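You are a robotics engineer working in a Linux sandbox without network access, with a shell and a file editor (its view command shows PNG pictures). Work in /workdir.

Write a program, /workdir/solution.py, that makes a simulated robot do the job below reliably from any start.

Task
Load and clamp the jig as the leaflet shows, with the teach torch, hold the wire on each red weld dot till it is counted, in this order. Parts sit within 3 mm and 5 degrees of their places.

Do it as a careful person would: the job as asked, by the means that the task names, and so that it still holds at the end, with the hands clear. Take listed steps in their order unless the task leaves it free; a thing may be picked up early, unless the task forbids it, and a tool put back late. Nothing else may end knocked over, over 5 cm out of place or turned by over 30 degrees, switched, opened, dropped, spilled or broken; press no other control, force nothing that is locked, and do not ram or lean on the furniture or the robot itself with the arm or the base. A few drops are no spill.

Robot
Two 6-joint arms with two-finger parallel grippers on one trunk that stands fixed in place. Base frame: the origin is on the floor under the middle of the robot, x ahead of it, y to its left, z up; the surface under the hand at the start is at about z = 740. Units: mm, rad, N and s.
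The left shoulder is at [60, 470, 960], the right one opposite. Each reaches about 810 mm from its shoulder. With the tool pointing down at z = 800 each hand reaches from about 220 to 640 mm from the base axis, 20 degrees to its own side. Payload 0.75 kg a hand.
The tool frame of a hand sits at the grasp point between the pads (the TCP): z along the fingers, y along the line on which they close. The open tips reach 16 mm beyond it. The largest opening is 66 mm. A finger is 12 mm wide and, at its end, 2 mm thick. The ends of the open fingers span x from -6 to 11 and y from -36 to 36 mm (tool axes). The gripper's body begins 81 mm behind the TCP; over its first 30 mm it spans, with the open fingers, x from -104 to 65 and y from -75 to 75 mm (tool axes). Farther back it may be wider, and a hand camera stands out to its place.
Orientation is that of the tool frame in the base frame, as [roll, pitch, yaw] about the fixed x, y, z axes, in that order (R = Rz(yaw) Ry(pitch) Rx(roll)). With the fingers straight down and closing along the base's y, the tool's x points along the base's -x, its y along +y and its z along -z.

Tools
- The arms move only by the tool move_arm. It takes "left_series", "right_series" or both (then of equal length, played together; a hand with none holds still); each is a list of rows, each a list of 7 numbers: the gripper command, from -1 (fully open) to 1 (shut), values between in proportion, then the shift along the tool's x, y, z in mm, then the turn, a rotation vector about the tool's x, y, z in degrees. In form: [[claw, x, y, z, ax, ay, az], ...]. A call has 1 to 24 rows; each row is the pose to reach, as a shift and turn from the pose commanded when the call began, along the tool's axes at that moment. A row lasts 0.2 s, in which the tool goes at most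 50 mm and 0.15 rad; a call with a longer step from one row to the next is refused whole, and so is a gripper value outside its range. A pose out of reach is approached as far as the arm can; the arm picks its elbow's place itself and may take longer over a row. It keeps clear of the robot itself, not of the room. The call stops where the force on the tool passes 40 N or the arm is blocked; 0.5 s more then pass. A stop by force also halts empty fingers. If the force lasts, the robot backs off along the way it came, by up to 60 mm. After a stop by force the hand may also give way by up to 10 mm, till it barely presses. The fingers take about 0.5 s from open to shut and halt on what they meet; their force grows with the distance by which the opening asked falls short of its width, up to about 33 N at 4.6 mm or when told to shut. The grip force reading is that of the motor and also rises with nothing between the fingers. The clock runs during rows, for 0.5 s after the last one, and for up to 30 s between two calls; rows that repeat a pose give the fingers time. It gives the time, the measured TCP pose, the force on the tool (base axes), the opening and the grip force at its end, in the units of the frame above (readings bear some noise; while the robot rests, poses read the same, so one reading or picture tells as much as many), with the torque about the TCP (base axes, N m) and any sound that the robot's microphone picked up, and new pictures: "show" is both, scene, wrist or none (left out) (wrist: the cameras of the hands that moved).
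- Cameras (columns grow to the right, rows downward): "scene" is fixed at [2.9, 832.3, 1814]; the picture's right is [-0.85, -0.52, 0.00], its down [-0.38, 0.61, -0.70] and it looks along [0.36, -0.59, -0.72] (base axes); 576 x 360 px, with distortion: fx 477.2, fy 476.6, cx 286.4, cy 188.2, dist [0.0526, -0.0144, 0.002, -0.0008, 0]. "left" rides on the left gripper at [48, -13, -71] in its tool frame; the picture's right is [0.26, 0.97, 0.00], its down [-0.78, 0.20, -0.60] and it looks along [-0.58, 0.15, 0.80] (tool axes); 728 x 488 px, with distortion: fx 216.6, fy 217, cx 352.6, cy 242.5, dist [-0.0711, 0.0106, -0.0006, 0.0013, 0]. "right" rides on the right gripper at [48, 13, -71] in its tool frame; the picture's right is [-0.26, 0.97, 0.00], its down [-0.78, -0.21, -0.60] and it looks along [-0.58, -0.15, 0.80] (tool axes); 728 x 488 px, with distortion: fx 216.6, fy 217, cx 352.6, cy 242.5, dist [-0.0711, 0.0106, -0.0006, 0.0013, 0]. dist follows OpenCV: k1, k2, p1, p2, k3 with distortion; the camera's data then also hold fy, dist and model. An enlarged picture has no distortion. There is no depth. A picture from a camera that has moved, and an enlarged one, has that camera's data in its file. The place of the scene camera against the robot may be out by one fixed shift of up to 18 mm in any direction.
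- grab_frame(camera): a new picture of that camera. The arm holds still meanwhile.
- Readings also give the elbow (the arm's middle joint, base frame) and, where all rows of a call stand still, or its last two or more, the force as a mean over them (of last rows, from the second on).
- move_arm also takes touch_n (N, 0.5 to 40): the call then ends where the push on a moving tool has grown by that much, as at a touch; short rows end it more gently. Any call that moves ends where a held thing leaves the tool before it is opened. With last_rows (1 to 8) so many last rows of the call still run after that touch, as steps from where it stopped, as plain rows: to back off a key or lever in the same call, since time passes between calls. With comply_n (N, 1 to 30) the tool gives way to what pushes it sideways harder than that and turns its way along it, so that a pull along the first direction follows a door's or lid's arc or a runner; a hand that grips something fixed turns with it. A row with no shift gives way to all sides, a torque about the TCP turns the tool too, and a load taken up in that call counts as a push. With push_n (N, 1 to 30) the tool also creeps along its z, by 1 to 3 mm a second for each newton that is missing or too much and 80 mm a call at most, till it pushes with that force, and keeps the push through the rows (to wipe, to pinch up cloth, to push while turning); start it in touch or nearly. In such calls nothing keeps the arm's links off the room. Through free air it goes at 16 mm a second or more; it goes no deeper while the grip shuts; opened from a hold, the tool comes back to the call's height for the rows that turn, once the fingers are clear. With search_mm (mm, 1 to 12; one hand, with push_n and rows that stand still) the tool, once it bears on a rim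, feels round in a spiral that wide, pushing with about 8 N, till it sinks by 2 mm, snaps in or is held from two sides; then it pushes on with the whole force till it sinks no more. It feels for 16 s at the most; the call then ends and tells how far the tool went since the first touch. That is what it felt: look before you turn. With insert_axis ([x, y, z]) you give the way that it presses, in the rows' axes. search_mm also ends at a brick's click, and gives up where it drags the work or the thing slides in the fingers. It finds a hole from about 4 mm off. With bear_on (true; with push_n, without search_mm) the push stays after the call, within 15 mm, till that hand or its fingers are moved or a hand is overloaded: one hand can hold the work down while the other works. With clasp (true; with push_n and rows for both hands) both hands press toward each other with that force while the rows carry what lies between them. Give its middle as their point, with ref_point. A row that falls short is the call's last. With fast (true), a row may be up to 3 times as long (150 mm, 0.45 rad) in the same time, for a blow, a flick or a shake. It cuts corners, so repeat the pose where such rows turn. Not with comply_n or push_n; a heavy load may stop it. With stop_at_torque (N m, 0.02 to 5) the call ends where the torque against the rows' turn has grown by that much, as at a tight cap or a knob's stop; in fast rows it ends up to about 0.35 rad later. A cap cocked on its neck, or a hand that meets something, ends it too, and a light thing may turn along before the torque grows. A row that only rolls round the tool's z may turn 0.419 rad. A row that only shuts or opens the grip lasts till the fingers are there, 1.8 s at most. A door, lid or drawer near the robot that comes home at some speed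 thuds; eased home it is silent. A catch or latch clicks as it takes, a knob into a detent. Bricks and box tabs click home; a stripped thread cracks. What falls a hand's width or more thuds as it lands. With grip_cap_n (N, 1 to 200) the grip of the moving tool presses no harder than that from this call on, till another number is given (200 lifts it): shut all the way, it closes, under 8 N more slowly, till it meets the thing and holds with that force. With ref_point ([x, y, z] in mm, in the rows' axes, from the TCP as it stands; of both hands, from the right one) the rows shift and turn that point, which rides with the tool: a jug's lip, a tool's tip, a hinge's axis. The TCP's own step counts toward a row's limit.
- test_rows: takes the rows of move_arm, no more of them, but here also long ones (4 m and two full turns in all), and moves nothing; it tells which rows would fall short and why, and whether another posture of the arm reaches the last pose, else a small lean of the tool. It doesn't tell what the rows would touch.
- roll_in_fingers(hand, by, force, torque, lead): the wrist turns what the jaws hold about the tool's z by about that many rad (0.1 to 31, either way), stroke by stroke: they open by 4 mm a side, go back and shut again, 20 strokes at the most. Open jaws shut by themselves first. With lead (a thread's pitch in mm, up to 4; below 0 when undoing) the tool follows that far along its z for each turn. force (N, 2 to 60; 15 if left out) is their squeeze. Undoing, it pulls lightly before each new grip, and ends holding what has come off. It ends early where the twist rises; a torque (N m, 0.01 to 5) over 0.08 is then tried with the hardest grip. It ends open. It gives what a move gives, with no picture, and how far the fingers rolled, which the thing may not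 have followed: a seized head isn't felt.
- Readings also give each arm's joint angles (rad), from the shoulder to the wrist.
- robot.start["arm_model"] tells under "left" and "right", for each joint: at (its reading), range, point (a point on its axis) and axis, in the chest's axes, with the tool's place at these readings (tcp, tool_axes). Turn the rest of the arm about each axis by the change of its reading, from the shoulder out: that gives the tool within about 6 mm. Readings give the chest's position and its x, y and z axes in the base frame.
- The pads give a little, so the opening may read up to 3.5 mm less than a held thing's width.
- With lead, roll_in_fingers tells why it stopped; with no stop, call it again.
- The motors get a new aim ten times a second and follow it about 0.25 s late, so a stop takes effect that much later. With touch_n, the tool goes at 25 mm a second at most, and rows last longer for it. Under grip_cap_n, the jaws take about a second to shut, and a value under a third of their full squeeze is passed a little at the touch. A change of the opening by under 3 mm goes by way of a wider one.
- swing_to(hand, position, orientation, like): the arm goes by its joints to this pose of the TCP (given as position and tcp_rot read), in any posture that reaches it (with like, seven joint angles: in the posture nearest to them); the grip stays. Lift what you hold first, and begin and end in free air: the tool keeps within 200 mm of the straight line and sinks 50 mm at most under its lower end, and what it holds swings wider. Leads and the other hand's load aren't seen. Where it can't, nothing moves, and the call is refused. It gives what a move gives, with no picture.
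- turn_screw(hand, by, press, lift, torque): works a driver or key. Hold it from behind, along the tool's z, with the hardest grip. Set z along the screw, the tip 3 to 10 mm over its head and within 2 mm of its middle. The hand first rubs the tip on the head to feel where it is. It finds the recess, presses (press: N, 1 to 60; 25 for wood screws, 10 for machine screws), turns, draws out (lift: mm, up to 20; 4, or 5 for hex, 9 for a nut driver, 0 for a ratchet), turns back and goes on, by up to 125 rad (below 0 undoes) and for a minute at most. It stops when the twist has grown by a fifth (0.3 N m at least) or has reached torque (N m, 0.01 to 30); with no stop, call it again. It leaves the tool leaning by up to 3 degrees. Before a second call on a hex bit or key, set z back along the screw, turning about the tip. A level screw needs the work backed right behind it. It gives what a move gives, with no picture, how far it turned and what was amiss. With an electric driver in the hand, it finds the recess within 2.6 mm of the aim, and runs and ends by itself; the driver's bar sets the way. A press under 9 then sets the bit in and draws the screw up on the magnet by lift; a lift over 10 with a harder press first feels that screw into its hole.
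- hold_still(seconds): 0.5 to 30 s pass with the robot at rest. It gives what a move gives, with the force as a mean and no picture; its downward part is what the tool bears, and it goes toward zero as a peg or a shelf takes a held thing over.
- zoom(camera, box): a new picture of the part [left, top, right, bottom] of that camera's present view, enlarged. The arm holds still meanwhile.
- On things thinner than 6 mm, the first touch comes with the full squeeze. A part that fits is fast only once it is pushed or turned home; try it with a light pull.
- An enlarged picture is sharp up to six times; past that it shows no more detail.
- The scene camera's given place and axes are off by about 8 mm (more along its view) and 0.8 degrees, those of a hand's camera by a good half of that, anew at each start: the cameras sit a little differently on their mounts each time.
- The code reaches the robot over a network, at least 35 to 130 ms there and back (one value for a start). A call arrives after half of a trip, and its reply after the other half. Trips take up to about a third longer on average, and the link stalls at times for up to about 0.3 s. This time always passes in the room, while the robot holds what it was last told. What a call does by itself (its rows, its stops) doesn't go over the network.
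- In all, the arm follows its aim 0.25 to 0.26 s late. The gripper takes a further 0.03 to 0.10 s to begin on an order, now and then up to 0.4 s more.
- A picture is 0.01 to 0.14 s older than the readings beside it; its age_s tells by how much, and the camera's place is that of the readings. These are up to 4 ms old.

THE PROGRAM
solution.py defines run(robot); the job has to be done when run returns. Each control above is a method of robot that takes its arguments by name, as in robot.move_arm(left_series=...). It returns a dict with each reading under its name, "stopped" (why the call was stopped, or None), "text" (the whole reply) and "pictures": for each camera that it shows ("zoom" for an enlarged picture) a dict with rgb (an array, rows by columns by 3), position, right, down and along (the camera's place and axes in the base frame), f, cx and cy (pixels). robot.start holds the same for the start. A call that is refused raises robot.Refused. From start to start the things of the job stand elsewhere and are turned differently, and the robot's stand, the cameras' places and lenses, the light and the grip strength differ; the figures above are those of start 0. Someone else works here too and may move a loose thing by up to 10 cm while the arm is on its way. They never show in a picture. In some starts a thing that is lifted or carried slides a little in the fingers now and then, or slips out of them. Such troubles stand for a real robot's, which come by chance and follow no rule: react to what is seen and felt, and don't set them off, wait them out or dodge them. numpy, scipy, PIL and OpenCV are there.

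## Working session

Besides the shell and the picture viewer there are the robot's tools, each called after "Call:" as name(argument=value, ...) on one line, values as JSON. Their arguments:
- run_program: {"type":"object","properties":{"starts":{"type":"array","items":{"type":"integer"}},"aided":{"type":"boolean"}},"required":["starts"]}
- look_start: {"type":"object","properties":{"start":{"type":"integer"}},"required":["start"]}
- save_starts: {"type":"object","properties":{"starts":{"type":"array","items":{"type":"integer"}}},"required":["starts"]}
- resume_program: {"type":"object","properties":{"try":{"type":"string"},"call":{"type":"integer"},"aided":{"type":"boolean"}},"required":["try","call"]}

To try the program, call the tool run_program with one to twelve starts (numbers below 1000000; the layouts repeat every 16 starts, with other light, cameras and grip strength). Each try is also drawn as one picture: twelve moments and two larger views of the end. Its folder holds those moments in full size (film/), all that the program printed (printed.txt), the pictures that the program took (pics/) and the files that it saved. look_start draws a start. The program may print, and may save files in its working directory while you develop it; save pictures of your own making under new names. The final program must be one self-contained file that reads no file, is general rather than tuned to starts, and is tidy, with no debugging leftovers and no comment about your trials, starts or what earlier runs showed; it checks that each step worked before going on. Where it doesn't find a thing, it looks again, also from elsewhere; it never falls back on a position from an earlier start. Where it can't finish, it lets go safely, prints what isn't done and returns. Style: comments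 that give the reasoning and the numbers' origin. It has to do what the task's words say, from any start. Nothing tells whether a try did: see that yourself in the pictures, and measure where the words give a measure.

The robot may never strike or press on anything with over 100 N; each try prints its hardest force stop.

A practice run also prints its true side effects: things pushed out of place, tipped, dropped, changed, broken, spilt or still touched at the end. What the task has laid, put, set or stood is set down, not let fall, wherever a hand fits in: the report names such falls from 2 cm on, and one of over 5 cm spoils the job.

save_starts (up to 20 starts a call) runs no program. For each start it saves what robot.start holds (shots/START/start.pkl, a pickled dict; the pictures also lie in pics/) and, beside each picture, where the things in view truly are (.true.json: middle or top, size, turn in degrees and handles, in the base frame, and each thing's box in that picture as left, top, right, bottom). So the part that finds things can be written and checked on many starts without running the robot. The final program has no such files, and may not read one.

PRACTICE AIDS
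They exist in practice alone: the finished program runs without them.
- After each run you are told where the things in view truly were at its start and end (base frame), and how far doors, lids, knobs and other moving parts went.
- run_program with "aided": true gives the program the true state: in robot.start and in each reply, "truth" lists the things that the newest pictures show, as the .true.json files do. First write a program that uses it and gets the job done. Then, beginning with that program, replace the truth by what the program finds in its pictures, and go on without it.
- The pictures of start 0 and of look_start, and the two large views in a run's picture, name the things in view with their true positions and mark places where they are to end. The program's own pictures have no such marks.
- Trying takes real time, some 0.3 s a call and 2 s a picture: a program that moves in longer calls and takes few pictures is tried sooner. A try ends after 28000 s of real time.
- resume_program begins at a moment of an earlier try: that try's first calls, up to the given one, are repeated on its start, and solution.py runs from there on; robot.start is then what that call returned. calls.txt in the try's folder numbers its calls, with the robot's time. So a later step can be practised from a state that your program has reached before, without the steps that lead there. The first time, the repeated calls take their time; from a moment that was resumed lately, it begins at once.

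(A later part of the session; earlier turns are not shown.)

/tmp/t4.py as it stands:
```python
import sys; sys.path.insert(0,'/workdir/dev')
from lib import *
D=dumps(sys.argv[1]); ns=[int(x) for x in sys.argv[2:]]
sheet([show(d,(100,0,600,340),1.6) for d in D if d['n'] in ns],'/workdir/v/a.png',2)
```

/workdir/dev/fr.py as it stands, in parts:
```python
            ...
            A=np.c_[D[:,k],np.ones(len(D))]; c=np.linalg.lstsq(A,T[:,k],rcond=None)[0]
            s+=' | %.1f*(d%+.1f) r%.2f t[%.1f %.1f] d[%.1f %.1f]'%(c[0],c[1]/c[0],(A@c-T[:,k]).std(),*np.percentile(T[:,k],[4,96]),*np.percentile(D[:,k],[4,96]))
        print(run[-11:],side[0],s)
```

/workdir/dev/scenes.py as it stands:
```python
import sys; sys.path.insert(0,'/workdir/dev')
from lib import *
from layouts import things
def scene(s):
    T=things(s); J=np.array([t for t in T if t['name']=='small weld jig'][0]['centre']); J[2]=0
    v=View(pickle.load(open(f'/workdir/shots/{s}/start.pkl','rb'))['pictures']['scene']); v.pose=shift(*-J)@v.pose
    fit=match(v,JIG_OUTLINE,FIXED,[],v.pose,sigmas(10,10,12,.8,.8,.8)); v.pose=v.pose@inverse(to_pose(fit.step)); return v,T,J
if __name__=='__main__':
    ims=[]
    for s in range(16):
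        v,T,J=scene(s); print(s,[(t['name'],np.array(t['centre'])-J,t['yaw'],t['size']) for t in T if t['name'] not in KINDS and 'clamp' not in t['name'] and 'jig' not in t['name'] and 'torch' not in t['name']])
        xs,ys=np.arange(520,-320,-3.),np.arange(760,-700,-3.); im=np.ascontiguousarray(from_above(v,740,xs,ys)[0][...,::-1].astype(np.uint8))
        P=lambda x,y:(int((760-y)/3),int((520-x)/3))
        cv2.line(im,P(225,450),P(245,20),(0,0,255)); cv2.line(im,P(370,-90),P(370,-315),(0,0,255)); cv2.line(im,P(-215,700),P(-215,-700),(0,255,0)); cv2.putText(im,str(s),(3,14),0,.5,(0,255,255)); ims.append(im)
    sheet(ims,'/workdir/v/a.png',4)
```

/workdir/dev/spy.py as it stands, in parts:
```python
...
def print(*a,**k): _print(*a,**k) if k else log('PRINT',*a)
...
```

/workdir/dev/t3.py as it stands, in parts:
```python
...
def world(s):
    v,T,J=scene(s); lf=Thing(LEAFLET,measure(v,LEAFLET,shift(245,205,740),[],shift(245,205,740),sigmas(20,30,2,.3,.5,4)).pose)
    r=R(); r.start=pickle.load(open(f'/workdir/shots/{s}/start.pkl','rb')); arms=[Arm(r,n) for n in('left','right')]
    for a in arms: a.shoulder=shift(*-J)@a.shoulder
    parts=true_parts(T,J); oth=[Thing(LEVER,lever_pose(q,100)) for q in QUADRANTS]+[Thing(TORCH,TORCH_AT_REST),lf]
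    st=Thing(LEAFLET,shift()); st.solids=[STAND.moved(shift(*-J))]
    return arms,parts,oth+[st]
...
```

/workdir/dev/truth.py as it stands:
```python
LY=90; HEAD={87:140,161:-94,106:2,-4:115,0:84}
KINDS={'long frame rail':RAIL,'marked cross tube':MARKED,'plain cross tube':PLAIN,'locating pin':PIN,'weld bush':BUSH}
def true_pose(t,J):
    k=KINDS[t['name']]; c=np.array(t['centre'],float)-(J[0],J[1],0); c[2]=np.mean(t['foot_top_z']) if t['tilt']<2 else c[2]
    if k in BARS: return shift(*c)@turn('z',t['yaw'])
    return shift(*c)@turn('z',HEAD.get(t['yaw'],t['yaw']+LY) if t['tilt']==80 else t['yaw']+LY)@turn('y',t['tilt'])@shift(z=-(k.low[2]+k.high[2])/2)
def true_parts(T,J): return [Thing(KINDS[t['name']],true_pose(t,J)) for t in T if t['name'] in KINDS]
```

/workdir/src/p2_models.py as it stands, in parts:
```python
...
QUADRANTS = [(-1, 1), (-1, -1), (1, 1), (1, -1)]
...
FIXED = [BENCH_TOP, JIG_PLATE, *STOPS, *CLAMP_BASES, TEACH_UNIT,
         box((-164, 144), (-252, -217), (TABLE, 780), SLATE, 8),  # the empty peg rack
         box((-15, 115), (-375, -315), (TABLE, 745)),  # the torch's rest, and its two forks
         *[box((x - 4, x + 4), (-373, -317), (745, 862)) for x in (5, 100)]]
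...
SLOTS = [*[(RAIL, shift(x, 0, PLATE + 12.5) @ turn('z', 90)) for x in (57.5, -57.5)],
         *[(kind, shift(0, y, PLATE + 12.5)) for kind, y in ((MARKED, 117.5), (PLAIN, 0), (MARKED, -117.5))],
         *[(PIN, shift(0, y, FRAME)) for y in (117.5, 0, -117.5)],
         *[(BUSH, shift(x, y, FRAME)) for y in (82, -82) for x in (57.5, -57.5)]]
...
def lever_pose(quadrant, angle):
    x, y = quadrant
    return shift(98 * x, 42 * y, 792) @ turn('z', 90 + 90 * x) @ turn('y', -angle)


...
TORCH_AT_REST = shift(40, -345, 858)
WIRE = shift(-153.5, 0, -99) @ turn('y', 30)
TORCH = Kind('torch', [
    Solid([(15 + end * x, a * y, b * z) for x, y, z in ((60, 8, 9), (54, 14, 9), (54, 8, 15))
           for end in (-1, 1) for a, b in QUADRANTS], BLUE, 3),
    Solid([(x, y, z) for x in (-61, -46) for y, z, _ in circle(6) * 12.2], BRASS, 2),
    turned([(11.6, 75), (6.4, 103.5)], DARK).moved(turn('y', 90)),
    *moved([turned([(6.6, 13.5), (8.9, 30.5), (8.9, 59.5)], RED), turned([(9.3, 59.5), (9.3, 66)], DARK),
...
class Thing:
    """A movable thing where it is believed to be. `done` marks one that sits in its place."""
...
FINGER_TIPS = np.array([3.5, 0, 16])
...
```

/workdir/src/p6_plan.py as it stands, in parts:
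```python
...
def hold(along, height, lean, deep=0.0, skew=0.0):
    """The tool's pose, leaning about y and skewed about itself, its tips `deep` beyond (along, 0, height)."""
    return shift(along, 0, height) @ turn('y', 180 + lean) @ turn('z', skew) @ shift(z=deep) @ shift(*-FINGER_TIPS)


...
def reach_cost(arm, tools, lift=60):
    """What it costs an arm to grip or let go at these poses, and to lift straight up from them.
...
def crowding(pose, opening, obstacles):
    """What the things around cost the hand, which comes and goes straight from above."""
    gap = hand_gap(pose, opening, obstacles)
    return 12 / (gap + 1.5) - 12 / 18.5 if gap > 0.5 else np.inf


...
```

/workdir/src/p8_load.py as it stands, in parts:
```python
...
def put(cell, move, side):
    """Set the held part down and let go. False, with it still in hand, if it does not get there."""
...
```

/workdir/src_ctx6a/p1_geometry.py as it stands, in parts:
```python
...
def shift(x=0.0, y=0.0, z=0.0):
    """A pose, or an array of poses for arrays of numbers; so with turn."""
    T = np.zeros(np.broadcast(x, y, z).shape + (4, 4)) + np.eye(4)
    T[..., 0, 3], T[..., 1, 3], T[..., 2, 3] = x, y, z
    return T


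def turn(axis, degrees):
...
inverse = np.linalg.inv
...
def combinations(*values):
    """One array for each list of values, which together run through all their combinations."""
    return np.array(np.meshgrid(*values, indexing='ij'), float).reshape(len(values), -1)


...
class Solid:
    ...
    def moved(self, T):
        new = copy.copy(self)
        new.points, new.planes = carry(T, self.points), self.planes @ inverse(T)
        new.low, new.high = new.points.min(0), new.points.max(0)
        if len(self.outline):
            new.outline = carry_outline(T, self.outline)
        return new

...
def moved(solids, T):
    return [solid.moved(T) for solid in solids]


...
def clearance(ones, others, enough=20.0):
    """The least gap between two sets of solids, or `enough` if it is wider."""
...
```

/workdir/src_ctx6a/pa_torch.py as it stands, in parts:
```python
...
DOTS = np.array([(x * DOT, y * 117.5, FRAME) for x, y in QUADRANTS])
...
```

```bash
cd /workdir; cat src/p9*.py src/pa*.py; cat dev/exp5_run.py dev/spy.py dev/harness.py dev/build
```

```text
# ------------------------------------------------------------------ shutting the clamps

def read_lever(cell, arm, view, k):
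    """The angle by which a clamp is seen to be open."""
    lever, quadrant = cell.levers[k], QUADRANTS[k]
    close = cell.enlarge(arm.name, view, carry(lever_pose(quadrant, 0), box((-75, 55), (-20, 20), (-30, 75)).points))
    poses = lever_pose(quadrant, np.arange(0, LEVER_OPEN + 1, 10))
    fit = max((measure(close, LEVER, pose, cell.obstacles(lever), pose, sigmas(1, 1, 1, 0.3, 3, 0.3)) for pose in poses),
              key=lambda fit: fit.evidence)
    if fit.share < 0.6:
        raise Trouble("a clamp's handle is not seen")
    angle = -to_step(inverse(poses[0]) @ fit.pose)[4]
    lever.put(lever_pose(quadrant, angle))
    return angle


# In a stretched arm the friction of shoulder and elbow adds up to a reading of over 40 N, which
# stops the call, if they turn opposite ways. So in a stroke the elbow turns along with the shoulder.
ELBOW_SHARE = 0.25


def plan_stroke(arm, quadrant, place, start, end, obstacles):
    """The cost, the arm, its tool's poses and the width, to turn a lever that it holds at a place.

    Handle and pad are round, so the fingers may close on them from any side, and the lever can
    swing between the pads. The wrist only rises or sinks, and the hand swings from it.
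    """
    def tool(angle, lean):
        return lever_pose(quadrant, angle) @ shift(x, 0, z) @ turn('z', spin) @ hold(0, 0, lean, 4)

    def elbow(angle, lean):
        return arm.joints_for(tool(angle, lean))[..., 1:3] @ (-ELBOW_SHARE, 1)

    x, z, width = place
    angles, step = np.linspace(start, end, 2 + int((start - end) / 4), retstep=True)
    spin, lean = combinations(range(0, 360, 15), range(-160, 161, 3))
    kept, strokes = elbow(start, lean), [tool(start, lean)]
    costs = np.sin(np.radians(spin)) ** 2
    for angle in angles[1:]:
        lean = lean + step * np.cos(np.radians(spin))
        for _ in range(4):
            miss, slope = elbow(angle, lean) - kept, elbow(angle, lean + 0.5) - elbow(angle, lean - 0.5)
            lean = lean - np.clip(miss * slope / (slope ** 2 + 0.01), -2, 2)
        strokes.append(tool(angle, lean))
        costs += miss ** 2 / 10
    strokes, best = np.stack(strokes, 1), (np.inf,)
    costs += reach_cost(arm, strokes).mean(1)
    # The lever's other end is in the way too; only at the ends of the stroke do the fingers open.
    far_end = [solid for solid in LEVER.solids if solid.distance(np.array([x, 0, z])) > 25]
    checks = [(0, 8), (-1, 8)] + [(k, 0) for k in range(3, len(angles) - 1, 3)]
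    for i in np.argsort(costs):
        for k, wider in checks:
            if costs[i] < best[0]:
                around = obstacles + moved(far_end, lever_pose(quadrant, angles[k]))
                costs[i] += 2 * crowding(strokes[i, k], width + wider, around) / len(checks)
        if costs[i] < best[0]:
            best = costs[i], arm, strokes[i], width
    return best if len(best) > 1 else None


# Where a lever can be held: x and z in its frame, and its width there.
HANDLE, PAD = [(-6.6, 54, 16.5), (-5.2, 42, 16.5)], [(40.5, -5, 13)]


def swing_lever(cell, lever, arm, tools, width):
    """Grip a lever, lightly so that it can swing, and take it along these tool poses or till it clicks."""
    hover(cell, arm, tools[0])
    cell.look(arm)
    grasp(arm, tools[0], width, cell.obstacles(lever), 14)
    for pace in (0.35, 0.2, 0.15):
        path = arm.joints_for(tools[length(tools[:, :3, 3] - arm.pose[:3, 3]).argmin():])
        path[:, 2] = ELBOW_SHARE * path[:, 1]
        arm.goal = arm.q
        if arm.follow(subdivide([arm.q, *path - path[0] + arm.q], pace), free=False) or arm.reply.get('heard') == 'click':
            break
    arm.open(roomy_opening(arm.pose, width, cell.obstacles(lever)))
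    rise(arm, 70)


def shut_clamp(cell, k):
    lever, quadrant = cell.levers[k], QUADRANTS[k]
    arm, angles = cell.nearest_arm(lever.place), []
    for side in ((0, 0), (0, 0.4), (0, -0.4), (-0.4, 0)) * 2:
        try:
            angle = read_lever(cell, arm, cell.look_at(arm, lever.place, 240, side), k)
            if angle < 3:
                return
            # The soft wrist trails by some 10 degrees of the lever's turn, so a stroke goes beyond shut.
            # An open handle may be out of reach; the lever's other end then brings it up.
            for places, end in ((HANDLE, -10), (PAD, 25)):
                strokes = [plan_stroke(other, quadrant, place, angle, end, cell.obstacles(lever))
                           for place in places for other in cell.arms if angle > end]
                strokes = sorted(filter(None, strokes), key=lambda stroke: stroke[0])
                if strokes:
                    break
            else:
                raise Trouble('no hand can get at a clamp')
            # Where a stroke has left the lever as it was, the next best one is tried.
            _, arm, tools, width = strokes[sum(abs(angle - earlier) < 8 for earlier in angles) % len(strokes)]
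            angles.append(angle)
            swing_lever(cell, lever, arm, tools, width)
            lever.put(lever_pose(quadrant, max(end, 0)))
        except Trouble as error:
            print('Trying again: %s.' % error)
            recover(cell)
    raise Trouble('a clamp does not shut')


def shut_clamps(cell):
    """The farthest first, since a shut clamp's handle stands in the way."""
    places = [lever.place for lever in cell.levers]
    for k in np.argsort([-length(cell.nearest_arm(place).shoulder[:3, 3] - place) for place in places]):
        shut_clamp(cell, k)


# ------------------------------------------------------------------ teaching the dots

DOTS = np.array([(x * DOT, y * 117.5, FRAME) for x, y in QUADRANTS])


def plan_torch(arm, obstacles):
    """The grip on the torch, and its pose at each dot, with the nozzle as near plumb as reach allows."""
    along, lean, flip = combinations((-10, 0, 10, 20), range(-42, 43, 7), (0, 180))
    grips = hold(along, -4, lean) @ shift(*FINGER_TIPS) @ turn('z', flip) @ shift(*-FINGER_TIPS)
    yaw, slant = combinations(range(-170, 11, 6), range(0, 41, 4))
    poses = shift(*DOTS.T)[:, None] @ turn('z', yaw) @ turn('y', slant) @ inverse(WIRE)
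    awkward = np.array([[0 if clearance(moved(TORCH.solids, shift(z=8) @ pose), obstacles) > 9 else np.inf
                         for pose in row] for row in poses]) + (yaw / 120) ** 2 + (slant / 20) ** 4
    plans = []
    for grip, offset in zip(grips, along):
        tool = TORCH_AT_REST @ grip
        # The wrist must not take the long way round, which would wind the cable about the hand.
        rolls = (arm.joints_for(poses @ grip) - arm.joints_for(tool))[..., [3, 5]].sum(-1)
        costs = reach_cost(arm, poses @ grip, 15) + awkward + np.where(abs(rolls + yaw) < 120, 0, np.inf)
        cost = reach_cost(arm, tool[None], 35)[0] + crowding(tool, 38, obstacles) + (offset / 10) ** 2
        plans.append((cost + costs.min(1).sum() / 2, grip, poses[range(len(DOTS)), costs.argmin(1)]))
    cost, grip, poses = min(plans, key=lambda plan: plan[0])
    if np.isinf(cost):
        raise Trouble('the torch cannot be brought to all dots')
    return grip, poses


def see_torch_at_rest(cell, arm):
    fit = measure(cell.look(arm), TORCH, TORCH_AT_REST, cell.obstacles(cell.torch), TORCH_AT_REST,
                  sigmas(4, 3, 3, 3, 1, 1))
    if fit.share < SURE or length(fit.step[1:3]) > 8 or length(fit.step[3:]) > 15:
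        raise Trouble('the torch is not seen in its rest')
    cell.torch.put(fit.pose)


def take_torch(cell, arm, grip):
    torch = cell.torch
    hover(cell, arm, TORCH_AT_REST @ grip)
    see_torch_at_rest(cell, arm)
    grasp(arm, torch.pose @ grip, 28, cell.obstacles(torch))
    arm.take(torch, torch.pose)
    rise(arm, 35)


def watch_nozzle(cell, arm):
    """The handle hides the wire from the hand's own camera; the scene camera shows it beside the jig."""
    wire, pads = (arm.load_pose @ WIRE)[:3, 3], arm.pose @ shift(*FINGER_TIPS)
    view = cell.enlarge('scene', cell.scene, wire + combinations((-90, 90), (-90, 90), (-25, 70)).T)
    view.hand = moved(hand_solids(arm.gap), arm.pose)
    locate_camera(view, cell.loose() + moved(TORCH.solids, arm.load_pose), sigmas(0.3, 0.3, 0.3, 0.03, 0.03, 0.03))
    fit = measure(view, TORCH, arm.load_pose, cell.obstacles(), pads, sigmas(1, 1, 1, 0.8, 1, 0.6))
    if fit.share > SURE and (fit.contour[:, 4] == RED).all(1).sum() > 20:
        arm.grip = inverse(fit.pose) @ arm.pose


def teach_dot(cell, arm, pose):
    """Hold the wire on a dot till the teach unit sounds."""
    cell.travel(arm, arm.joints_for(shift(z=25) @ pose @ arm.grip))
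    for depth in (1, 3, 1, 4):
        check_grip(cell, arm)
        wire = [carry(inverse(arm.grip), WIRE[:3, 3])]
        arm.reach(shift(z=12) @ pose @ arm.grip, (3, 4), wire)
        watch_nozzle(cell, arm)
        arm.reach(shift(z=6) @ pose @ arm.grip, (0.8, 2), wire)
        arm.slide(shift(z=-depth) @ pose @ arm.grip, 2.5, free=False)
        arm.send([arm.aim] * 8)
        rise(arm, 25)
        if counted(cell):
            return
    raise Trouble('a weld dot is not counted')


def return_torch(cell, arm, rest):
    cell.travel(arm, arm.joints_for(shift(z=35) @ rest @ arm.grip))
    check_grip(cell, arm)
    arm.reach(shift(z=22) @ rest @ arm.grip, (1.5, 4))
    arm.slide(shift(z=-3) @ rest @ arm.grip, 4, free=False)
    arm.let_go()
    arm.open(46)
    rise(arm, 45)
    see_torch_at_rest(cell, arm)
def display(c): c.enlarge('scene',c.scene,TEACH_UNIT.points)
def cable(c): c.enlarge('scene',c.scene,box((-60,380),(-520,-200),(740,1000)).points)
def probe(c,a,pose,offs):
    c.travel(a,a.joints_for(shift(z=25)@offs[0]@pose@a.grip)); check_grip(c,a)
    wire=[carry(inverse(a.grip),WIRE[:3,3])]; dot=(pose@WIRE)[:3,3]
    for i,o in enumerate(offs):
        n=STATE['heard']=0
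        if i==0 or offs[i-1][2,3]<=0 or o[2,2]<1: a.reach(shift(z=10)@o@pose@a.grip,(1,2.5),wire)
        if i==0: watch_nozzle(c,a); wire=[carry(inverse(a.grip),WIRE[:3,3])]; a.reach(shift(z=10)@o@pose@a.grip,(.8,2.5),wire)
        if o[2,2]==1 and o[2,3]>0: a.reach(o@pose@a.grip,(1,1.2),wire)
        else: a.slide(shift(z=-2)@o@pose@a.grip,2.5,free=False)
        a.send([a.aim]*8); w=(a.load_pose@WIRE)[:3,3]; g=a.grip; watch_nozzle(c,a); log(' probe',(o@pose@WIRE)[:3,3]-dot,'own',w-dot,'scene',(STATE['last'].pose@WIRE)[:3,3]-dot,'tilt %.0f'%tilt((a.load_pose@WIRE)[:3,2]),a.reply['right_contact_force']); a.grip=g
        if STATE['heard']: break
        if not (o[2,2]==1 and o[2,3]>0): rise(a,12)
    rise(a,25); display(c); cable(c)
def torch_test(c):
    a=c.arms[1]; grip,poses=plan_torch(a,c.obstacles(c.torch)); log('TORCH',to_step(grip),[(heading(p[:3,0]).round(),tilt((p@WIRE)[:3,2]).round()) for p in poses]); display(c)
    take_torch(c,a,grip); rest=c.torch.pose; log(' seen',STATE['cal'],STATE['last'].share,STATE['last'].step,'gap',a.gap); check_grip(c,a)
    probe(c,a,poses[1],[shift(y=y) for y in (9,7,5.5,4,2.5,0)])
    probe(c,a,poses[3],[shift(z=z) for z in (10,7.5,5.5,3.5,2,0)])
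    W=poses[2]@WIRE; t=tilt(W[:3,2])
    probe(c,a,poses[2],[W@turn('y',s-t)@inverse(W) for s in (38,32,27,22,t+.1)])
    probe(c,a,poses[0],[shift(),shift()])
    c.travel(a,a.joints_for(shift(40,0,170)@rest@a.grip)); cable(c)
    return_torch(c,a,rest); log(' seen',STATE['last'].share,STATE['last'].step,tt())
def run(robot):
    robot=Spy(robot); again=resumed(robot); J=[t['centre'] for t in STATE['truth'] if t['name']=='small weld jig']
    if J: STATE['J']=np.array(J[0])
    c=Cell(robot)
    if again:
        c.parts=[Thing(k,p) for k,p in SLOTS]
        for p in c.parts: p.done=True
    ok=attempt(c.find_jig)
    if ok and not again and 'L' in STATE.get('mode','L'): ok=attempt(load_jig,c); ok or attempt(recover,c)
    if ok: ok=attempt(shut_clamps,c)
    if ok: attempt(torch_test,c)
    attempt(c.park,*c.arms); attempt(cable,c); log('END',STATE['t'],np.bincount(STATE.get('nudges',[0])),time.process_time())
# ---- logging wrappers
JOINTS=[]
def err(A,B): return np.r_[(A-B)[:3,3],to_step(A@inverse(B))[3:]]
def tp(kind,near):
    c=[p for p in true_parts(STATE['truth'],STATE['J']) if p.kind is kind] if 'J' in STATE else []
    if not c: return ''
    mid=(0,0,(kind.low[2]+kind.high[2])/2); P=min(c,key=lambda p:length(carry(p.pose,mid)-carry(near,mid))).pose
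    return 'T%s %.0f/%.0f'%(carry(near,mid)-carry(P,mid),tilt(near[:3,2]),tilt(P[:3,2]))
def wrap(o,n,f):
    old=o[n] if isinstance(o,dict) else getattr(o,n); new=lambda *a,**k:f(old,*a,**k)
    o.update({n:new}) if isinstance(o,dict) else setattr(o,n,new)
def _things(c): return [(t.kind.name,next((a.load_pose for a in c.arms if a.held is t),t.pose)) for t in c.parts+c.levers+[c.torch,c.leaflet]]
def _look(old,c,a):
    STATE['cell']=c; v=old(c,a); dump(sys._getframe(2).f_code.co_name,v,tool=a.pose,gap=a.gap,side=a.name,things=_things(c)); return v
def _enl(old,c,cam,view,pts):
    v=old(c,cam,view,pts); a=[a for a in c.arms if a.name==cam]; dump('zoom',v,side=cam,things=_things(c),**(dict(tool=a[0].pose,gap=a[0].gap) if a else {})); return v
def _cal(old,a,v,o):
    p=a.pose; f=old(a,v,o); STATE['cal']='c(%s %.1f)'%('%.2f'%f.share if f else '-',length((a.pose-p)[:3,3])); return f
def desc(m):
    g=m.grip@shift(*FINGER_TIPS); return '%s%+.0f%s'%(m.arm.name[0],np.degrees(np.arctan2(-g[0,2],-g[2,2])),'@%.0f'%g[0,3] if m.part.kind in BARS else '')
def _plan(old,arms,part,slots,obs):
    m=old(arms,part,slots,obs); log('MOVE',part.kind.name,part.place.round(),'tilt %.0f'%tilt(part.pose[:3,2]),*((desc(m),'->',m.target[:3,3].round(),'cost %.0f'%m.cost) if m else ['NONE'])); return m
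def _best(old,v,k,poses,o): f=old(v,k,poses,o); STATE.setdefault('best',[]).append(f); return f
def _meas(old,*a): f=old(*a); STATE['last']=f; STATE.setdefault('fits',[]).append(f.share); return f
def _exam(old,c,a,part,**k):
    p=part.pose; STATE['best']=[]
    try: return old(c,a,part,**k)
    finally: log(' seat' if k else ' exam',STATE['cal'],*['%.2f'%f.share for f in STATE['best'][:1]],'mv %.1f'%distance_between(part.kind,p,part.pose),tp(part.kind,part.pose))
def _grip(old,c,a):
    p=a.load_pose; k=a.held.kind; STATE['fits']=[]; r=old(c,a); log(' grip',STATE['cal'],'%.2f/%d'%(max(STATE['fits']),len(STATE['fits'])),'mv %.1f'%distance_between(k,p,a.load_pose),a.load_pose[:3,3],tp(k,a.load_pose)); return r
def _send(old,a,aims,**k):
    b=a.aim,a.q
    try: return old(a,aims,**k)
    finally: JOINTS.append((a.name,STATE['n'],*b,np.array(list(aims))[-6:],a.q,a.held.kind.name if a.held else None,a.reply[a.name+'_contact_force'],a.pose))
def _reach(old,a,pose,tol,*p):
    n=STATE['n']
    try: old(a,pose,tol,*p)
    finally:
        STATE.setdefault('nudges',[]).append(STATE['n']-n-1)
        if STATE['n']-n>8: log('  reach',STATE['n']-n,np.array(a.miss(pose,*p)),a.q.round())
def _put(old,c,m,s):
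    r=old(c,m,s)
    if not r: log(' PUT FAILED')
    return r
def _spot(old,c,a,v,th):
    had=list(c.parts); n=STATE['n']; old(c,a,v,th); new=[p for p in c.parts if p not in had]
    if STATE['n']>n: log(' spot',a.name,STATE['cal'],'zooms',STATE['n']-n,*['%s%s%s'%(p.kind.name[:2],p.place[:2].round(),tp(p.kind,p.pose)) for p in new])
def _lever(old,c,a,v,k):
    STATE['fits']=[]; r=old(c,a,v,k); log('lever',QUADRANTS[k],STATE['cal'],'%.1f'%r,'%.2f'%max(STATE['fits']),[t['now'] for t in STATE['truth'] if 'now' in t]); return r
def _drag(old,*a): r=old(*a); log('DRAG',r[0].name,carry(r[1],FINGER_TIPS),carry(r[2],FINGER_TIPS)); return r
def _swing(old,c,l,a,tools,w): log(' swing',a.name,w,a.joints_for(tools[[0,-1]]).round().tolist()); return old(c,l,a,tools,w)
import sys
for _o,_n,_f in ((Cell,'look',_look),(Cell,'enlarge',_enl),(Cell,'spot_parts',_spot),(Arm,'calibrate',_cal),(Arm,'send',_send),(Arm,'reach',_reach)): wrap(_o,_n,_f)
for _n,_f in (('plan_move',_plan),('measure',_meas),('best_fit',_best),('plan_drag',_drag),('swing_lever',_swing),('examine',_exam),('check_grip',_grip),('put',_put),('read_lever',_lever)): wrap(globals(),_n,_f)
_print=print
def print(*a,**k): _print(*a,**k) if k else log('PRINT',*a)
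def attempt(f,*a):
    try: f(*a); return True
    except (Exception,KeyboardInterrupt): log(traceback.format_exc()[-700:]); _print(traceback.format_exc()[-120:])
    finally: pickle.dump(JOINTS,open('joints.pkl','wb'))
def resumed(robot):
    """Set up as at a start, from a loaded jig."""
    if robot.start['time']<5: return False
    for n,p in (('left',[286.0,250.7,1052.4]),('right',[320.6,-317.9,1099.8])):
        if robot.start[n+'_position'][2]<950: robot.move_arm(**{n+'_series':[[-1,0,0,-25*k,0,0,0] for k in range(1,5)]})
    for n,p in sorted((('left',[286.0,250.7,1052.4]),('right',[320.6,-317.9,1099.8])),key=lambda a:-robot.start[a[0]+'_position'][0]):
        robot.swing_to(hand=n,position=p,orientation=[3.14,0,3.14],like=[.7 if n=='left' else .53,-.1,0,1.6,0,1.7,.7 if n=='left' else .53])
    robot.start=robot.move_arm(left_series=[[-1,0,0,0,0,0,0]]*4,right_series=[[-1,0,0,0,0,0,0]]*4,show='both'); return True
def tt(): return [((np.array(t['centre'])-STATE['J']*(1,1,0)),t['yaw'],t['tilt']) for t in STATE['truth'] if t['name'].endswith('torch')] if 'J' in STATE else ''

# ---- development harness
import pickle, time, traceback
np.set_printoptions(suppress=True,linewidth=220,precision=2)
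_LOG=open('log.txt','w'); _T0=time.time(); DUMP=[]; STATE={'truth':[], 'n':0}
def log(*a): print('[%d %d]'%(STATE['n'],time.time()-_T0),*a,file=_LOG,flush=True)
class Spy:
    def __init__(s,r):
        s._r=r; s.start=r.start; s.Refused=r.Refused; STATE['truth']=r.start.get('truth',[])
    def __getattr__(s,n):
        f=getattr(s._r,n)
        def call(**kw):
            if time.time()-_T0>STATE.get('limit',4500): raise KeyboardInterrupt('TIME')
            rep=f(**kw); STATE['n']+=1; STATE['t']=rep.get('time',STATE.get('t'))
            if rep.get('heard'): STATE['heard']=rep['heard']
            if rep.get('truth'): STATE['truth']=rep['truth']
            extra=[l for l in rep['text'].split('\n') if l and not l.startswith(('left_','right_','chest','time','truth'))] if n not in('zoom','grab_frame') else []
            extra=[l.split(' (the readings')[0] for l in extra if 'pics/' not in l and 'joints allow' not in l and not l.startswith('stops so far')]
            if rep['stopped'] or extra: log('  !!',*dict.fromkeys([(rep['stopped'] or '').split(' (the readings')[0][:200]]+[l[:200] for l in extra]),{k:x for k,x in rep.items() if not k.startswith(('left','right','chest','text','truth','pict','time','stop'))} or '')
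            return rep
        return call
def dump(tag,view=None,**kw):
    if view is not None: view=copy.copy(view); view.rgb=view.rgb.astype(np.uint8); view={k:v for k,v in view.__dict__.items() if k not in('hand','fit','gradients')}
    with open('dump.pkl','ab') as f: pickle.dump(dict(tag=tag,view=view,n=STATE['n'],truth=STATE['truth'],J=STATE.get('J'),**kw),f)
#!/bin/sh
cd /workdir; if [ -z "$1" ]; then cat src/p*.py > solution.py; else cat src/p*.py dev/harness.py dev/truth.py dev/spy.py dev/$1.py > solution.py; fi
```

```bash
cd /workdir/dev; cat lib.py t3.py t4.py; cat ed.py; cat lg; ls ../runs/014_start16 ../runs/014_start16/film; tail -40 ../runs/014_start16/log.txt | cut -c1-220
```

```text
import glob,pickle,json,sys,time,os
for _f in sorted(glob.glob('/workdir/src/p*.py')): exec(compile(open(_f).read(),_f,'exec'))
np.set_printoptions(suppress=True,linewidth=200,precision=2)
sys.path.insert(0,'/workdir')
from sheet import sheet
def load(f):
    d=json.load(open(f[:-4]+'.json')); d['rgb']=cv2.imread(f)[...,::-1]; return View(d)
def draw(view,items,box=None,k=1):
    im=np.ascontiguousarray(view.rgb[...,::-1].astype(np.uint8))
    if box is None: box=(0,0,*view.size)
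    im=cv2.resize(im[box[1]:box[3],box[0]:box[2]],None,fx=k,fy=k,interpolation=cv2.INTER_CUBIC)
    for pts,col in items:
        for u in (view.project(pts)-box[:2]+.5)*k:
            if 0<=u[0]<im.shape[1] and 0<=u[1]<im.shape[0]: im[int(u[1]),int(u[0])]=col
    return im
exec(open('/workdir/dev/truth.py').read())
def dumps(d):
    out=[]
    with open(f'/workdir/runs/{d}/dump.pkl','rb') as f:
        while True:
            try: x=pickle.load(f)
            except Exception: break
            if x['view']:
                v=View.__new__(View); v.gradients={}; v.__dict__.update(x['view']); v.rgb=v.rgb.astype(np.float32); v.hand=moved(finger_pair(FINGER,x['gap'])+HAND_BODY[:1],x['tool']) if 'tool' in x else []; x['view']=v
            out.append(x)
    return out
KN={k.name:k for k in (RAIL,PLAIN,MARKED,PIN,BUSH,LEVER,TORCH,LEAFLET)}
def show(d,box=None,k=1):
    v=d['view']; th=[Thing(KN[n],p) for n,p in d['things']]; so=FIXED+sum([t.solids for t in th],[]); items=[]
    if d.get('kind'): t=Thing(KN[d['kind']],d['pose']); so=so+t.solids; items.append((v.contour(carry_outline(t.pose,t.kind.outline),so)[:,0],(255,0,255)))
    items.append((v.contour(JIG_OUTLINE,so)[:,0],(0,255,0)))
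    for t in th: items.append((v.contour(carry_outline(t.pose,t.kind.outline),so)[:,0],(255,255,0)))
    im=draw(v,[i for i in items if len(i[0])],box,k); cv2.putText(im,'%d %s'%(d['n'],d['tag']),(3,im.shape[0]-5),0,.5,(0,255,255)); return im
def plotj(C,Q,f='/workdir/v/a.png',sc=(45,18,45,45,45,45),W=1300):
    im=np.full((780,W,3),255,np.uint8)
    for k in range(6):
        for A,col in((C,(200,0,0)),(Q,(0,0,200))):
            y=65+130*k-(A[:,k]-np.median(Q[:,k]))*sc[k]
            pts=np.c_[np.arange(len(y))*(W-10)/len(y)+5,y].astype(np.int32); cv2.polylines(im,[pts],False,col,1)
            for p in pts: cv2.circle(im,tuple(map(int,p)),2,col,-1)
    cv2.imwrite(f,im)
def index(run):
    """light index of a dump: entries without pixels, with file offsets"""
    p=f'/workdir/runs/{run}/index.pkl'
    if os.path.exists(p): return pickle.load(open(p,'rb'))
    out=[]
    with open(f'/workdir/runs/{run}/dump.pkl','rb') as f:
        while True:
            o=f.tell()
            try: x=pickle.load(f)
            except Exception: break
            x['off']=o; x['run']=run; x['i']=len(out)
            if x['view']: x['view']={k:v for k,v in x['view'].items() if k!='rgb'}
            out.append(x)
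    pickle.dump(out,open(p,'wb')); return out
def get(e,pixels=True):
    x=dict(e)
    if pixels:
        with open(f'/workdir/runs/{e["run"]}/dump.pkl','rb') as f: f.seek(e['off']); x['view']=pickle.load(f)['view']
    v=View.__new__(View); v.gradients={}; v.__dict__.update(x['view'])
    if pixels: v.rgb=v.rgb.astype(np.float32)
    v.hand=moved(finger_pair(FINGER,x['gap'])+HAND_BODY[:1],x['tool']) if 'tool' in x else []; x['view']=v; return x
def at(run,n): return get(min(index(run),key=lambda e:abs(e['n']-n)))
def tr(run,a,b):
    with np.printoptions(precision=1):
        for nm,n,aim0,q0,aims,q,held,F,pose in pickle.load(open(f'/workdir/runs/{run}/joints.pkl','rb')):
            if a<=n<=b: print(' '.join(str((n,nm[0],'aim',str(aims[-1]),'q-aim',str(q-aims[-1]),'F',str(np.array(F).round()),'tip',str(carry(pose,FINGER_TIPS)))).replace("'",'').replace(',','').split())[1:-1])
def grid(ims,cols=2,w=600,h=None,f='/workdir/v/a.png'):
    h=h or w*488//728; ims=[cv2.resize(im,(w,h),interpolation=cv2.INTER_AREA) for im in ims]; ims+=[ims[0]*0]*(-len(ims)%cols)
    cv2.imwrite(f,np.vstack([np.hstack(ims[i:i+cols]) for i in range(0,len(ims),cols)]))
def raw(d): return np.ascontiguousarray(d['view'].rgb[...,::-1].astype(np.uint8))
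import sys; sys.path.insert(0,'/workdir/dev')
from scenes import *
class R: pass
def desc(m): 
    g=m.grip@shift(*FINGER_TIPS); return '%s%+.0f%s'%(m.arm.name[0],np.degrees(np.arctan2(-g[0,2],-g[2,2])),'@%.0f'%g[0,3] if m.part.kind in BARS and abs(g[0,3])>1 else '')
def world(s):
    v,T,J=scene(s); lf=Thing(LEAFLET,measure(v,LEAFLET,shift(245,205,740),[],shift(245,205,740),sigmas(20,30,2,.3,.5,4)).pose)
    r=R(); r.start=pickle.load(open(f'/workdir/shots/{s}/start.pkl','rb')); arms=[Arm(r,n) for n in('left','right')]
    for a in arms: a.shoulder=shift(*-J)@a.shoulder
    parts=true_parts(T,J); oth=[Thing(LEVER,lever_pose(q,100)) for q in QUADRANTS]+[Thing(TORCH,TORCH_AT_REST),lf]
    st=Thing(LEAFLET,shift()); st.solids=[STAND.moved(shift(*-J))]
    return arms,parts,oth+[st]
if __name__=='__main__':
  for s in map(int,sys.argv[1:]):
    arms,parts,oth=world(s)
    obs=lambda p:FIXED+sum([t.solids for t in parts+oth if t is not p],[])
    out=[]; t0=time.time()
    def go(p,slots):
        txt=''
        for i in range(4):
            m=plan_move(arms,p,slots,obs(p))
            if not m: txt+='FAIL'; break
            txt+=('(%.0f)'%m.cost if i==0 else ',')+desc(m); p.put(levelled(p.kind,m.target))
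            if (distance_between(p.kind,p.pose,slots[0])<4 if slots else True): break
        return txt
    for p in parts:
        if p.kind is BUSH and abs(p.place[0])<95 and abs(p.place[1])<155: out.append('c'+go(p,[]))
    for i,(k,tg) in enumerate(SLOTS):
        c=[p for p in parts if p.kind is k and not p.done]
        if not c: continue
        p=min(c,key=lambda p:length(p.place-tg[:3,3])); out.append(k.name[:2]+go(p,[tg]+([SLOTS[1][1]] if i==0 else [])))
        p.put(tg); p.done=True
    print(s,' '.join(out),round(time.time()-t0),flush=True)
from t3 import *
for s in map(int,sys.argv[1:]):
    arms,parts,oth=world(s); parts=[Thing(k,p) for k,p in SLOTS]; t0=time.time(); out=[]
    for k in np.argsort([-min(length(a.shoulder[:3,3]-l.place) for a in arms) for l in oth[:4]]):
        obs=FIXED+sum([t.solids for t in parts+oth if t is not oth[k]],[]); angle=100
        for _ in range(2):
            for places,end in ((HANDLE,-10),(PAD,25)):
                S=sorted(filter(None,[plan_stroke(a,QUADRANTS[k],p,angle,end,obs) for p in places for a in arms]),key=lambda x:x[0])
                if S: break
            if not S: out.append('FAIL'); break
            c,a,T,w=S[0]; q=a.joints_for(T); out.append('%s%s%s %.1f e%.0f>%.0f lean%.0f>%.0f dev%.1f y%.1f'%(QUADRANTS[k],a.name[0],'H' if end<0 else 'P',c,q[0,2],q[-1,2],tilt(-T[0,:3,2]),tilt(-T[-1,:3,2]),np.ptp(q[:,2]-.25*q[:,1]),abs(T[:,2,1]).max()))
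            if end<0: break
            angle=42
        oth[k].put(lever_pose(QUADRANTS[k],0))
    print(s,' | '.join(out).replace(', ',','),round(time.time()-t0),flush=True)
def sub(f,a,b,n=1):
    p='/workdir/src/'+f if '/' not in f else f; t=open(p).read(); assert t.count(a)>=1,('missing',f,a[:60]); assert n==0 or t.count(a)==n,('count',t.count(a),a[:60]); open(p,'w').write(t.replace(a,b))
def between(f,a,b,new):
    p='/workdir/src/'+f if '/' not in f else f; t=open(p).read(); i=t.index(a); j=t.index(b,i) if b else len(t); open(p,'w').write(t[:i]+new+t[j:])
#!/usr/bin/env python3
import re,sys
t=open((sys.argv[1] if '/' in sys.argv[1] else '/workdir/runs/'+sys.argv[1])+'/log.txt').read()
t=re.sub(r'np\.\w+\(([^)]*)\)',r'\1',t)
t=re.sub(r'\[[-\d. ]+\]',lambda m:'['+' '.join(('%.1f'%float(x)).replace('-0.0','0').replace('.0','').replace('0.','.') if abs(float(x))<.95 else ('%.1f'%float(x)).replace('.0','') for x in m.group()[1:-1].split())+']',t); t=re.sub(r' +',' ',t); t=re.sub(r'^\[(\d+) \d+\]',r'\1',t,flags=re.M)
print("\n".join(l for l in t.split("\n") if not re.search(r"None (left|right) joints allow[^|]*$|None stops so far[^|]*$",l)))
../runs/014_start16:
calls.txt
dump.pkl
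film
film.png
joints.pkl
log.txt
pics
printed.txt
solution.py

../runs/014_start16/film:
00_0s.png
01_35s.png
02_78s.png
03_142s.png
04_209s.png
05_297s.png
06_412s.png
07_575s.png
08_745s.png
09_859s.png
10_1004s.png
11_1153s.png
[14 1002] lever (1, 1) c(0.80 15.0) 98.4 0.93 [100.0, 100.0]
[14 1009]  swing right 13 [[53.0, 59.0, 53.0, -66.0, 40.0, 107.0], [50.0, 56.0, 52.0, -23.0, 41.0, 53.0]]
[33 1126] lever (1, 1) c(0.81 0.5) 32.4 0.95 [35.8, 100.0]
[33 1128]  swing right 16.5 [[48.0, 59.0, 55.0, -66.0, 27.0, 91.0], [51.0, 57.0, 54.0, -54.0, 36.0, 71.0]]
[43 1178]   !!  heard: click {'heard': 'click'}
[49 1208] lever (1, 1) c(0.80 1.2) 0.0 0.94 [-0.0, 100.0]
[52 1224] lever (1, -1) c(0.80 0.5) 100.0 0.93 [100.0, -0.0]
[52 1229]  swing right 16.5 [[43.0, 63.0, 47.0, -38.0, 44.0, 66.0], [43.0, 55.0, 45.0, -21.0, 60.0, 52.0]]
[61 1274]   !! stopped in row 8 (right hand): the force on the tool passed its limit at 40 N 
[62 1278]   !! stopped in row 8 (right hand): the force on the tool passed its limit at 40 N 
[63 1283]   !! stopped in row 9 (right hand): the force on the tool passed its limit at 40 N 
[68 1310] lever (1, -1) c(0.84 0.6) 98.6 0.93 [-0.0, 99.9]
[68 1316]  swing right 16.5 [[43.0, 62.0, 48.0, -38.0, 45.0, -114.0], [43.0, 55.0, 46.0, -21.0, 60.0, -127.0]]
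[79 1375]   !! stopped in row 16 (right hand): the force on the tool passed its limit at 40 N 
[80 1384]   !! stopped in row 20 (right hand): the held thing left the tool; the commanded pose is now the measured one 
[86 1412] lever (1, -1) c(0.72 1.0) 40.5 0.93 [41.4, -0.0]
[86 1415]  swing right 16.5 [[39.0, 51.0, 61.0, -16.0, 33.0, -138.0], [43.0, 48.0, 61.0, -25.0, 45.0, -138.0]]
[94 1453]   !!  heard: click {'heard': 'click'}
[99 1480] lever (1, -1) c(0.83 0.9) -0.8 0.95 [0.0, -0.0]
[102 1498] lever (-1, 1) c(0.83 1.0) 100.7 0.94 [100.0, 100.0]
[102 1504]  swing right 16.5 [[62.0, 50.0, 64.0, -3.0, 65.0, -116.0], [62.0, 44.0, 63.0, -19.0, 65.0, -109.0]]
[115 1561]   !!  heard: click {'heard': 'click'}
[120 1585] lever (-1, 1) c(0.80 0.8) 0.3 0.93 [-0.0, 100.0]
[123 1603] lever (-1, -1) c(0.84 0.5) 100.6 0.93 [-0.0, 100.0]
[123 1609]  swing right 16.5 [[57.0, 37.0, 89.0, -3.0, 53.0, -121.0], [57.0, 30.0, 88.0, -19.0, 53.0, -111.0]]
[132 1660]   !!  heard: click {'heard': 'click'}
[137 1684] lever (-1, -1) c(0.82 0.4) 0.3 0.91 [-0.0, -0.0]
[137 1686] Traceback (most recent call last):
  File "solution.py", line 2026, in attempt
    try: f(*a); return True
         ~^^^^
  File "solution.py", line 2054, in torch_test
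    a=c.arms[1]; grip,poses=plan_torch(a,c.obstacles(c.torch)); log('TORCH',to_step(grip),[(heading(p[:3,0]).round(),tilt((p@WIRE)[:3,2]).round()) for p in poses]); display(c)
                            ~~~~~~~~~~^^^^^^^^^^^^^^^^^^^^^^^^
  File "solution.py", line 1880, in plan_torch
    raise Trouble('the torch cannot be brought to all dots')
<run_path>.Trouble: the torch cannot be brought to all dots

[140 1702] END 1152.6 [7 6 0 1] 43.343877595
```

View /workdir/start0/pics/000_scene.png

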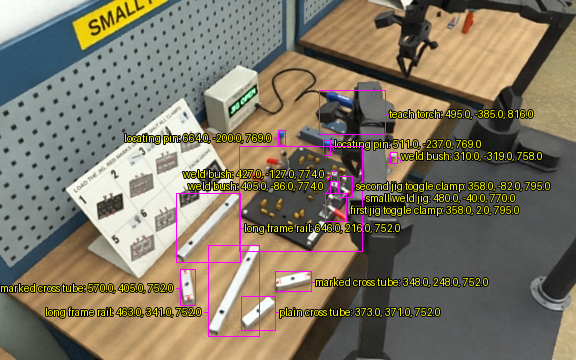

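```bash
cd /workdir/dev; export OMP_NUM_THREADS=1 OPENBLAS_NUM_THREADS=1; cat > t5.py <<'E'
from t3 import *
JS={0:(480,-40),1:(530,-190),4:(480,-140),5:(430,-90),6:(530,-90),7:(480,60),10:(430,110),11:(480,-240),15:(430,-190)}
for s in map(int,sys.argv[1:]):
    arms,parts,oth=world(s); parts=[Thing(k,p) for k,p in SLOTS]; arm=arms[1]
    for k in range(4): oth[k].put(lever_pose(QUADRANTS[k],0))
    obs=FIXED+sum([t.solids for t in parts+oth if t is not oth[4]],[])
    along, lean, flip = combinations((-10, 0, 10, 20,35), range(-56, 57, 7), (0, 180))
    grips = hold(along, -4, lean) @ shift(*FINGER_TIPS) @ turn('z', flip) @ shift(*-FINGER_TIPS)
    yaw, slant = combinations(range(-170, 11, 6), range(-12, 41, 4))
    poses = shift(*DOTS.T)[:, None] @ turn('z', yaw) @ turn('y', slant) @ inverse(WIRE)
    cl=np.array([[clearance(moved(TORCH.solids, shift(z=8) @ pose), obs) for pose in row] for row in poses])
    if s==0:
        for d in range(4): print(DOTS[d],[ (int(sl),cl[d][slant==sl].min().round(1),cl[d][slant==sl].max().round(1)) for sl in (0,12,24,36)])
    print('layout',s)
    for g,a,l,f in zip(grips,along,lean,flip):
        if a not in(0,20): continue
        c0=reach_cost(arm,(TORCH_AT_REST@g)[None],35)[0]; cr=crowding(TORCH_AT_REST@g,38,obs)
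        if np.isinf(c0+cr) or f: continue
        C=reach_cost(arm,poses@g,15)
        out=[]
        for d in range(4):
            T=C[d]+(slant/10)**2; i=T.argmin(); out.append('%3d/%2d c%.1f'%(yaw[i],slant[i],C[d,i]))
        if a==0: print(' ',a,l,f,'%.1f %.1f'%(c0,cr),' | '.join(out))
E
python3 t5.py 0 7 10 11 | sed 's/np.float64//g'
```

```text
[-40.5 117.5 781. ] [(0, (8.0), (8.0)), (12, (6.8), (7.8)), (24, (5.8), (7.6)), (36, (-7.0), (7.4))]
[ -40.5 -117.5  781. ] [(0, (8.0), (8.0)), (12, (6.8), (7.8)), (24, (5.8), (7.6)), (36, (-11.1), (7.4))]
[ 40.5 117.5 781. ] [(0, (8.0), (8.0)), (12, (6.8), (7.8)), (24, (5.8), (7.6)), (36, (-11.0), (7.4))]
[  40.5 -117.5  781. ] [(0, (8.0), (8.0)), (12, (6.8), (7.8)), (24, (5.8), (7.6)), (36, (-12.1), (7.4))]
layout 0
  0.0 -42.0 0.0 9.5 1.7 -170/-12 cinf | -62/16 c1.8 | -170/-12 cinf | -44/16 c1.8
  0.0 -35.0 0.0 4.6 1.1 -170/-12 cinf | -56/ 8 c1.8 | -170/-12 cinf | -44/ 8 c1.8
  0.0 -28.0 0.0 1.6 0.6 -104/40 c2.5 | -56/ 4 c1.7 | -170/-12 cinf | -38/ 4 c1.7
  0.0 -21.0 0.0 0.3 0.4 -104/36 c1.9 | -56/ 4 c1.3 | -170/-12 cinf | -32/ 4 c1.3
  0.0 -14.0 0.0 0.1 0.2 -104/32 c1.5 | -32/ 4 c0.9 | -146/40 c2.2 | -14/ 4 c0.9
  0.0 -7.0 0.0 0.0 0.1 -104/28 c1.3 | -32/ 0 c0.8 | -146/36 c1.7 | -14/ 0 c0.8
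  0.0 0.0 0.0 0.0 0.0 -104/24 c1.2 | -38/ 0 c0.5 | -146/32 c1.3 |  -8/-4 c0.7
  0.0 7.0 0.0 0.0 0.0 -104/20 c1.2 | -50/ 0 c0.3 | -146/28 c1.0 | -98/ 8 c0.1
  0.0 14.0 0.0 0.1 0.0 -104/16 c1.3 | -62/ 0 c0.1 | -146/24 c0.9 | -104/ 4 c0.1
  0.0 21.0 0.0 0.9 0.0 -104/16 c0.0 | -80/ 0 c0.0 | -146/20 c0.8 | -110/ 0 c0.1
  0.0 28.0 0.0 6.3 0.0 -104/12 c0.1 | -80/ 0 c0.0 | -146/16 c0.8 | -122/ 0 c0.0
layout 7
  0.0 -42.0 0.0 3.1 1.7 -170/-12 cinf | -26/16 c1.8 | -170/-12 cinf |  10/16 c4.2
  0.0 -35.0 0.0 1.9 1.1 -170/-12 cinf | -26/ 8 c1.8 | -170/-12 cinf |  10/ 8 c2.2
  0.0 -28.0 0.0 0.6 0.6 -170/-12 cinf | -20/ 4 c1.7 | -170/-12 cinf |  10/ 0 c1.9
  0.0 -21.0 0.0 0.3 0.4 -170/-12 cinf | -14/ 4 c1.3 | -170/-12 cinf |  10/ 0 c1.9
  0.0 -14.0 0.0 0.1 0.2 -170/-12 cinf |   4/ 4 c0.9 | -170/-12 cinf |  10/-4 c1.7
  0.0 -7.0 0.0 0.0 0.1 -134/40 c4.7 |  10/ 0 c0.8 | -170/-12 cinf |  10/-8 c1.6
  0.0 0.0 0.0 0.0 0.0 -104/40 c0.3 |  10/-4 c0.7 | -170/-12 cinf |  10/-12 c1.5
  0.0 7.0 0.0 0.0 0.0 -104/32 c2.9 | -86/ 8 c0.2 | -140/40 c2.5 | -116/16 c0.0
  0.0 14.0 0.0 0.4 0.0 -104/28 c2.4 | -92/ 4 c0.1 | -140/36 c1.8 | -116/12 c0.0
  0.0 21.0 0.0 5.2 0.0 -104/24 c2.2 | -104/ 0 c0.1 | -140/32 c1.4 | -158/ 8 c0.0
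layout 10
  0.0 -42.0 0.0 1.6 1.7 -170/-12 cinf |  -8/16 c1.8 | -170/-12 cinf |  10/16 c5.2
  0.0 -35.0 0.0 1.1 1.1 -170/-12 cinf | -14/ 8 c1.8 | -170/-12 cinf |  10/ 8 c2.7
  0.0 -28.0 0.0 0.5 0.6 -170/-12 cinf |  -8/ 4 c1.7 | -170/-12 cinf |  10/ 0 c1.9
  0.0 -21.0 0.0 0.3 0.4 -170/-12 cinf |  -2/ 4 c1.3 | -170/-12 cinf |  10/-4 c1.7
  0.0 -14.0 0.0 0.1 0.2 -170/-12 cinf |   4/ 0 c1.1 | -170/-12 cinf |  10/-8 c1.5
  0.0 -7.0 0.0 0.0 0.1 -170/-12 cinf |  10/ 0 c1.0 | -170/-12 cinf |  10/-12 c1.4
  0.0 0.0 0.0 0.0 0.0 -128/40 c3.4 |  10/-4 c1.0 | -170/-12 cinf |  10/-12 c2.3
  0.0 7.0 0.0 0.0 0.0 -128/36 c2.6 | -92/ 8 c0.3 | -110/40 c7.4 | -152/16 c0.0
  0.0 14.0 0.0 0.1 0.0 -128/32 c2.1 | -152/ 4 c0.2 | -134/40 c0.9 | -152/12 c0.0
  0.0 21.0 0.0 0.5 0.0 -128/28 c1.7 | -104/ 0 c0.1 | -134/36 c0.7 | -152/ 8 c0.0
  0.0 28.0 0.0 4.1 0.0 -128/24 c1.5 | -104/ 0 c0.0 | -134/32 c0.7 | -152/ 4 c0.0
layout 11
  0.0 -42.0 0.0 6.3 1.7 -56/16 c1.8 | -98/16 c1.8 | -14/16 c1.8 | -92/16 c1.8
  0.0 -35.0 0.0 3.7 1.1 -50/ 8 c1.8 | -92/ 8 c1.8 | -20/ 8 c1.8 | -86/ 8 c1.8
  0.0 -28.0 0.0 1.3 0.6 -50/ 4 c1.7 | -92/ 4 c1.7 | -20/ 4 c1.7 | -86/ 4 c1.7
  0.0 -21.0 0.0 0.3 0.4 -56/ 4 c1.3 | -86/ 4 c1.3 |  -8/ 4 c1.3 | -86/ 4 c1.3
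  0.0 -14.0 0.0 0.1 0.2 -26/ 4 c0.9 | -68/ 4 c0.9 |  -2/ 0 c1.1 | -62/ 4 c0.9
  0.0 -7.0 0.0 0.0 0.1 -32/ 0 c0.8 | -56/ 0 c0.8 |  10/ 0 c1.1 | -62/ 0 c0.8
  0.0 0.0 0.0 0.0 0.0 -38/ 0 c0.5 | -62/ 0 c0.5 |  10/-4 c1.1 | -68/ 0 c0.5
  0.0 7.0 0.0 0.0 0.0 -50/ 0 c0.3 | -62/ 0 c0.3 | -164/ 8 c0.6 | -74/ 0 c0.3
  0.0 14.0 0.0 0.1 0.0 -74/ 0 c0.1 | -56/ 0 c0.1 | -164/ 8 c0.0 | -80/ 0 c0.1
  0.0 21.0 0.0 1.4 0.0 -92/ 0 c0.0 | -20/ 0 c0.0 | -122/ 4 c0.0 | -92/ 0 c0.0
  0.0 28.0 0.0 8.3 0.0 -92/ 0 c0.0 | -26/ 0 c0.0 | -122/ 0 c0.0 | -92/ 0 c0.0
```

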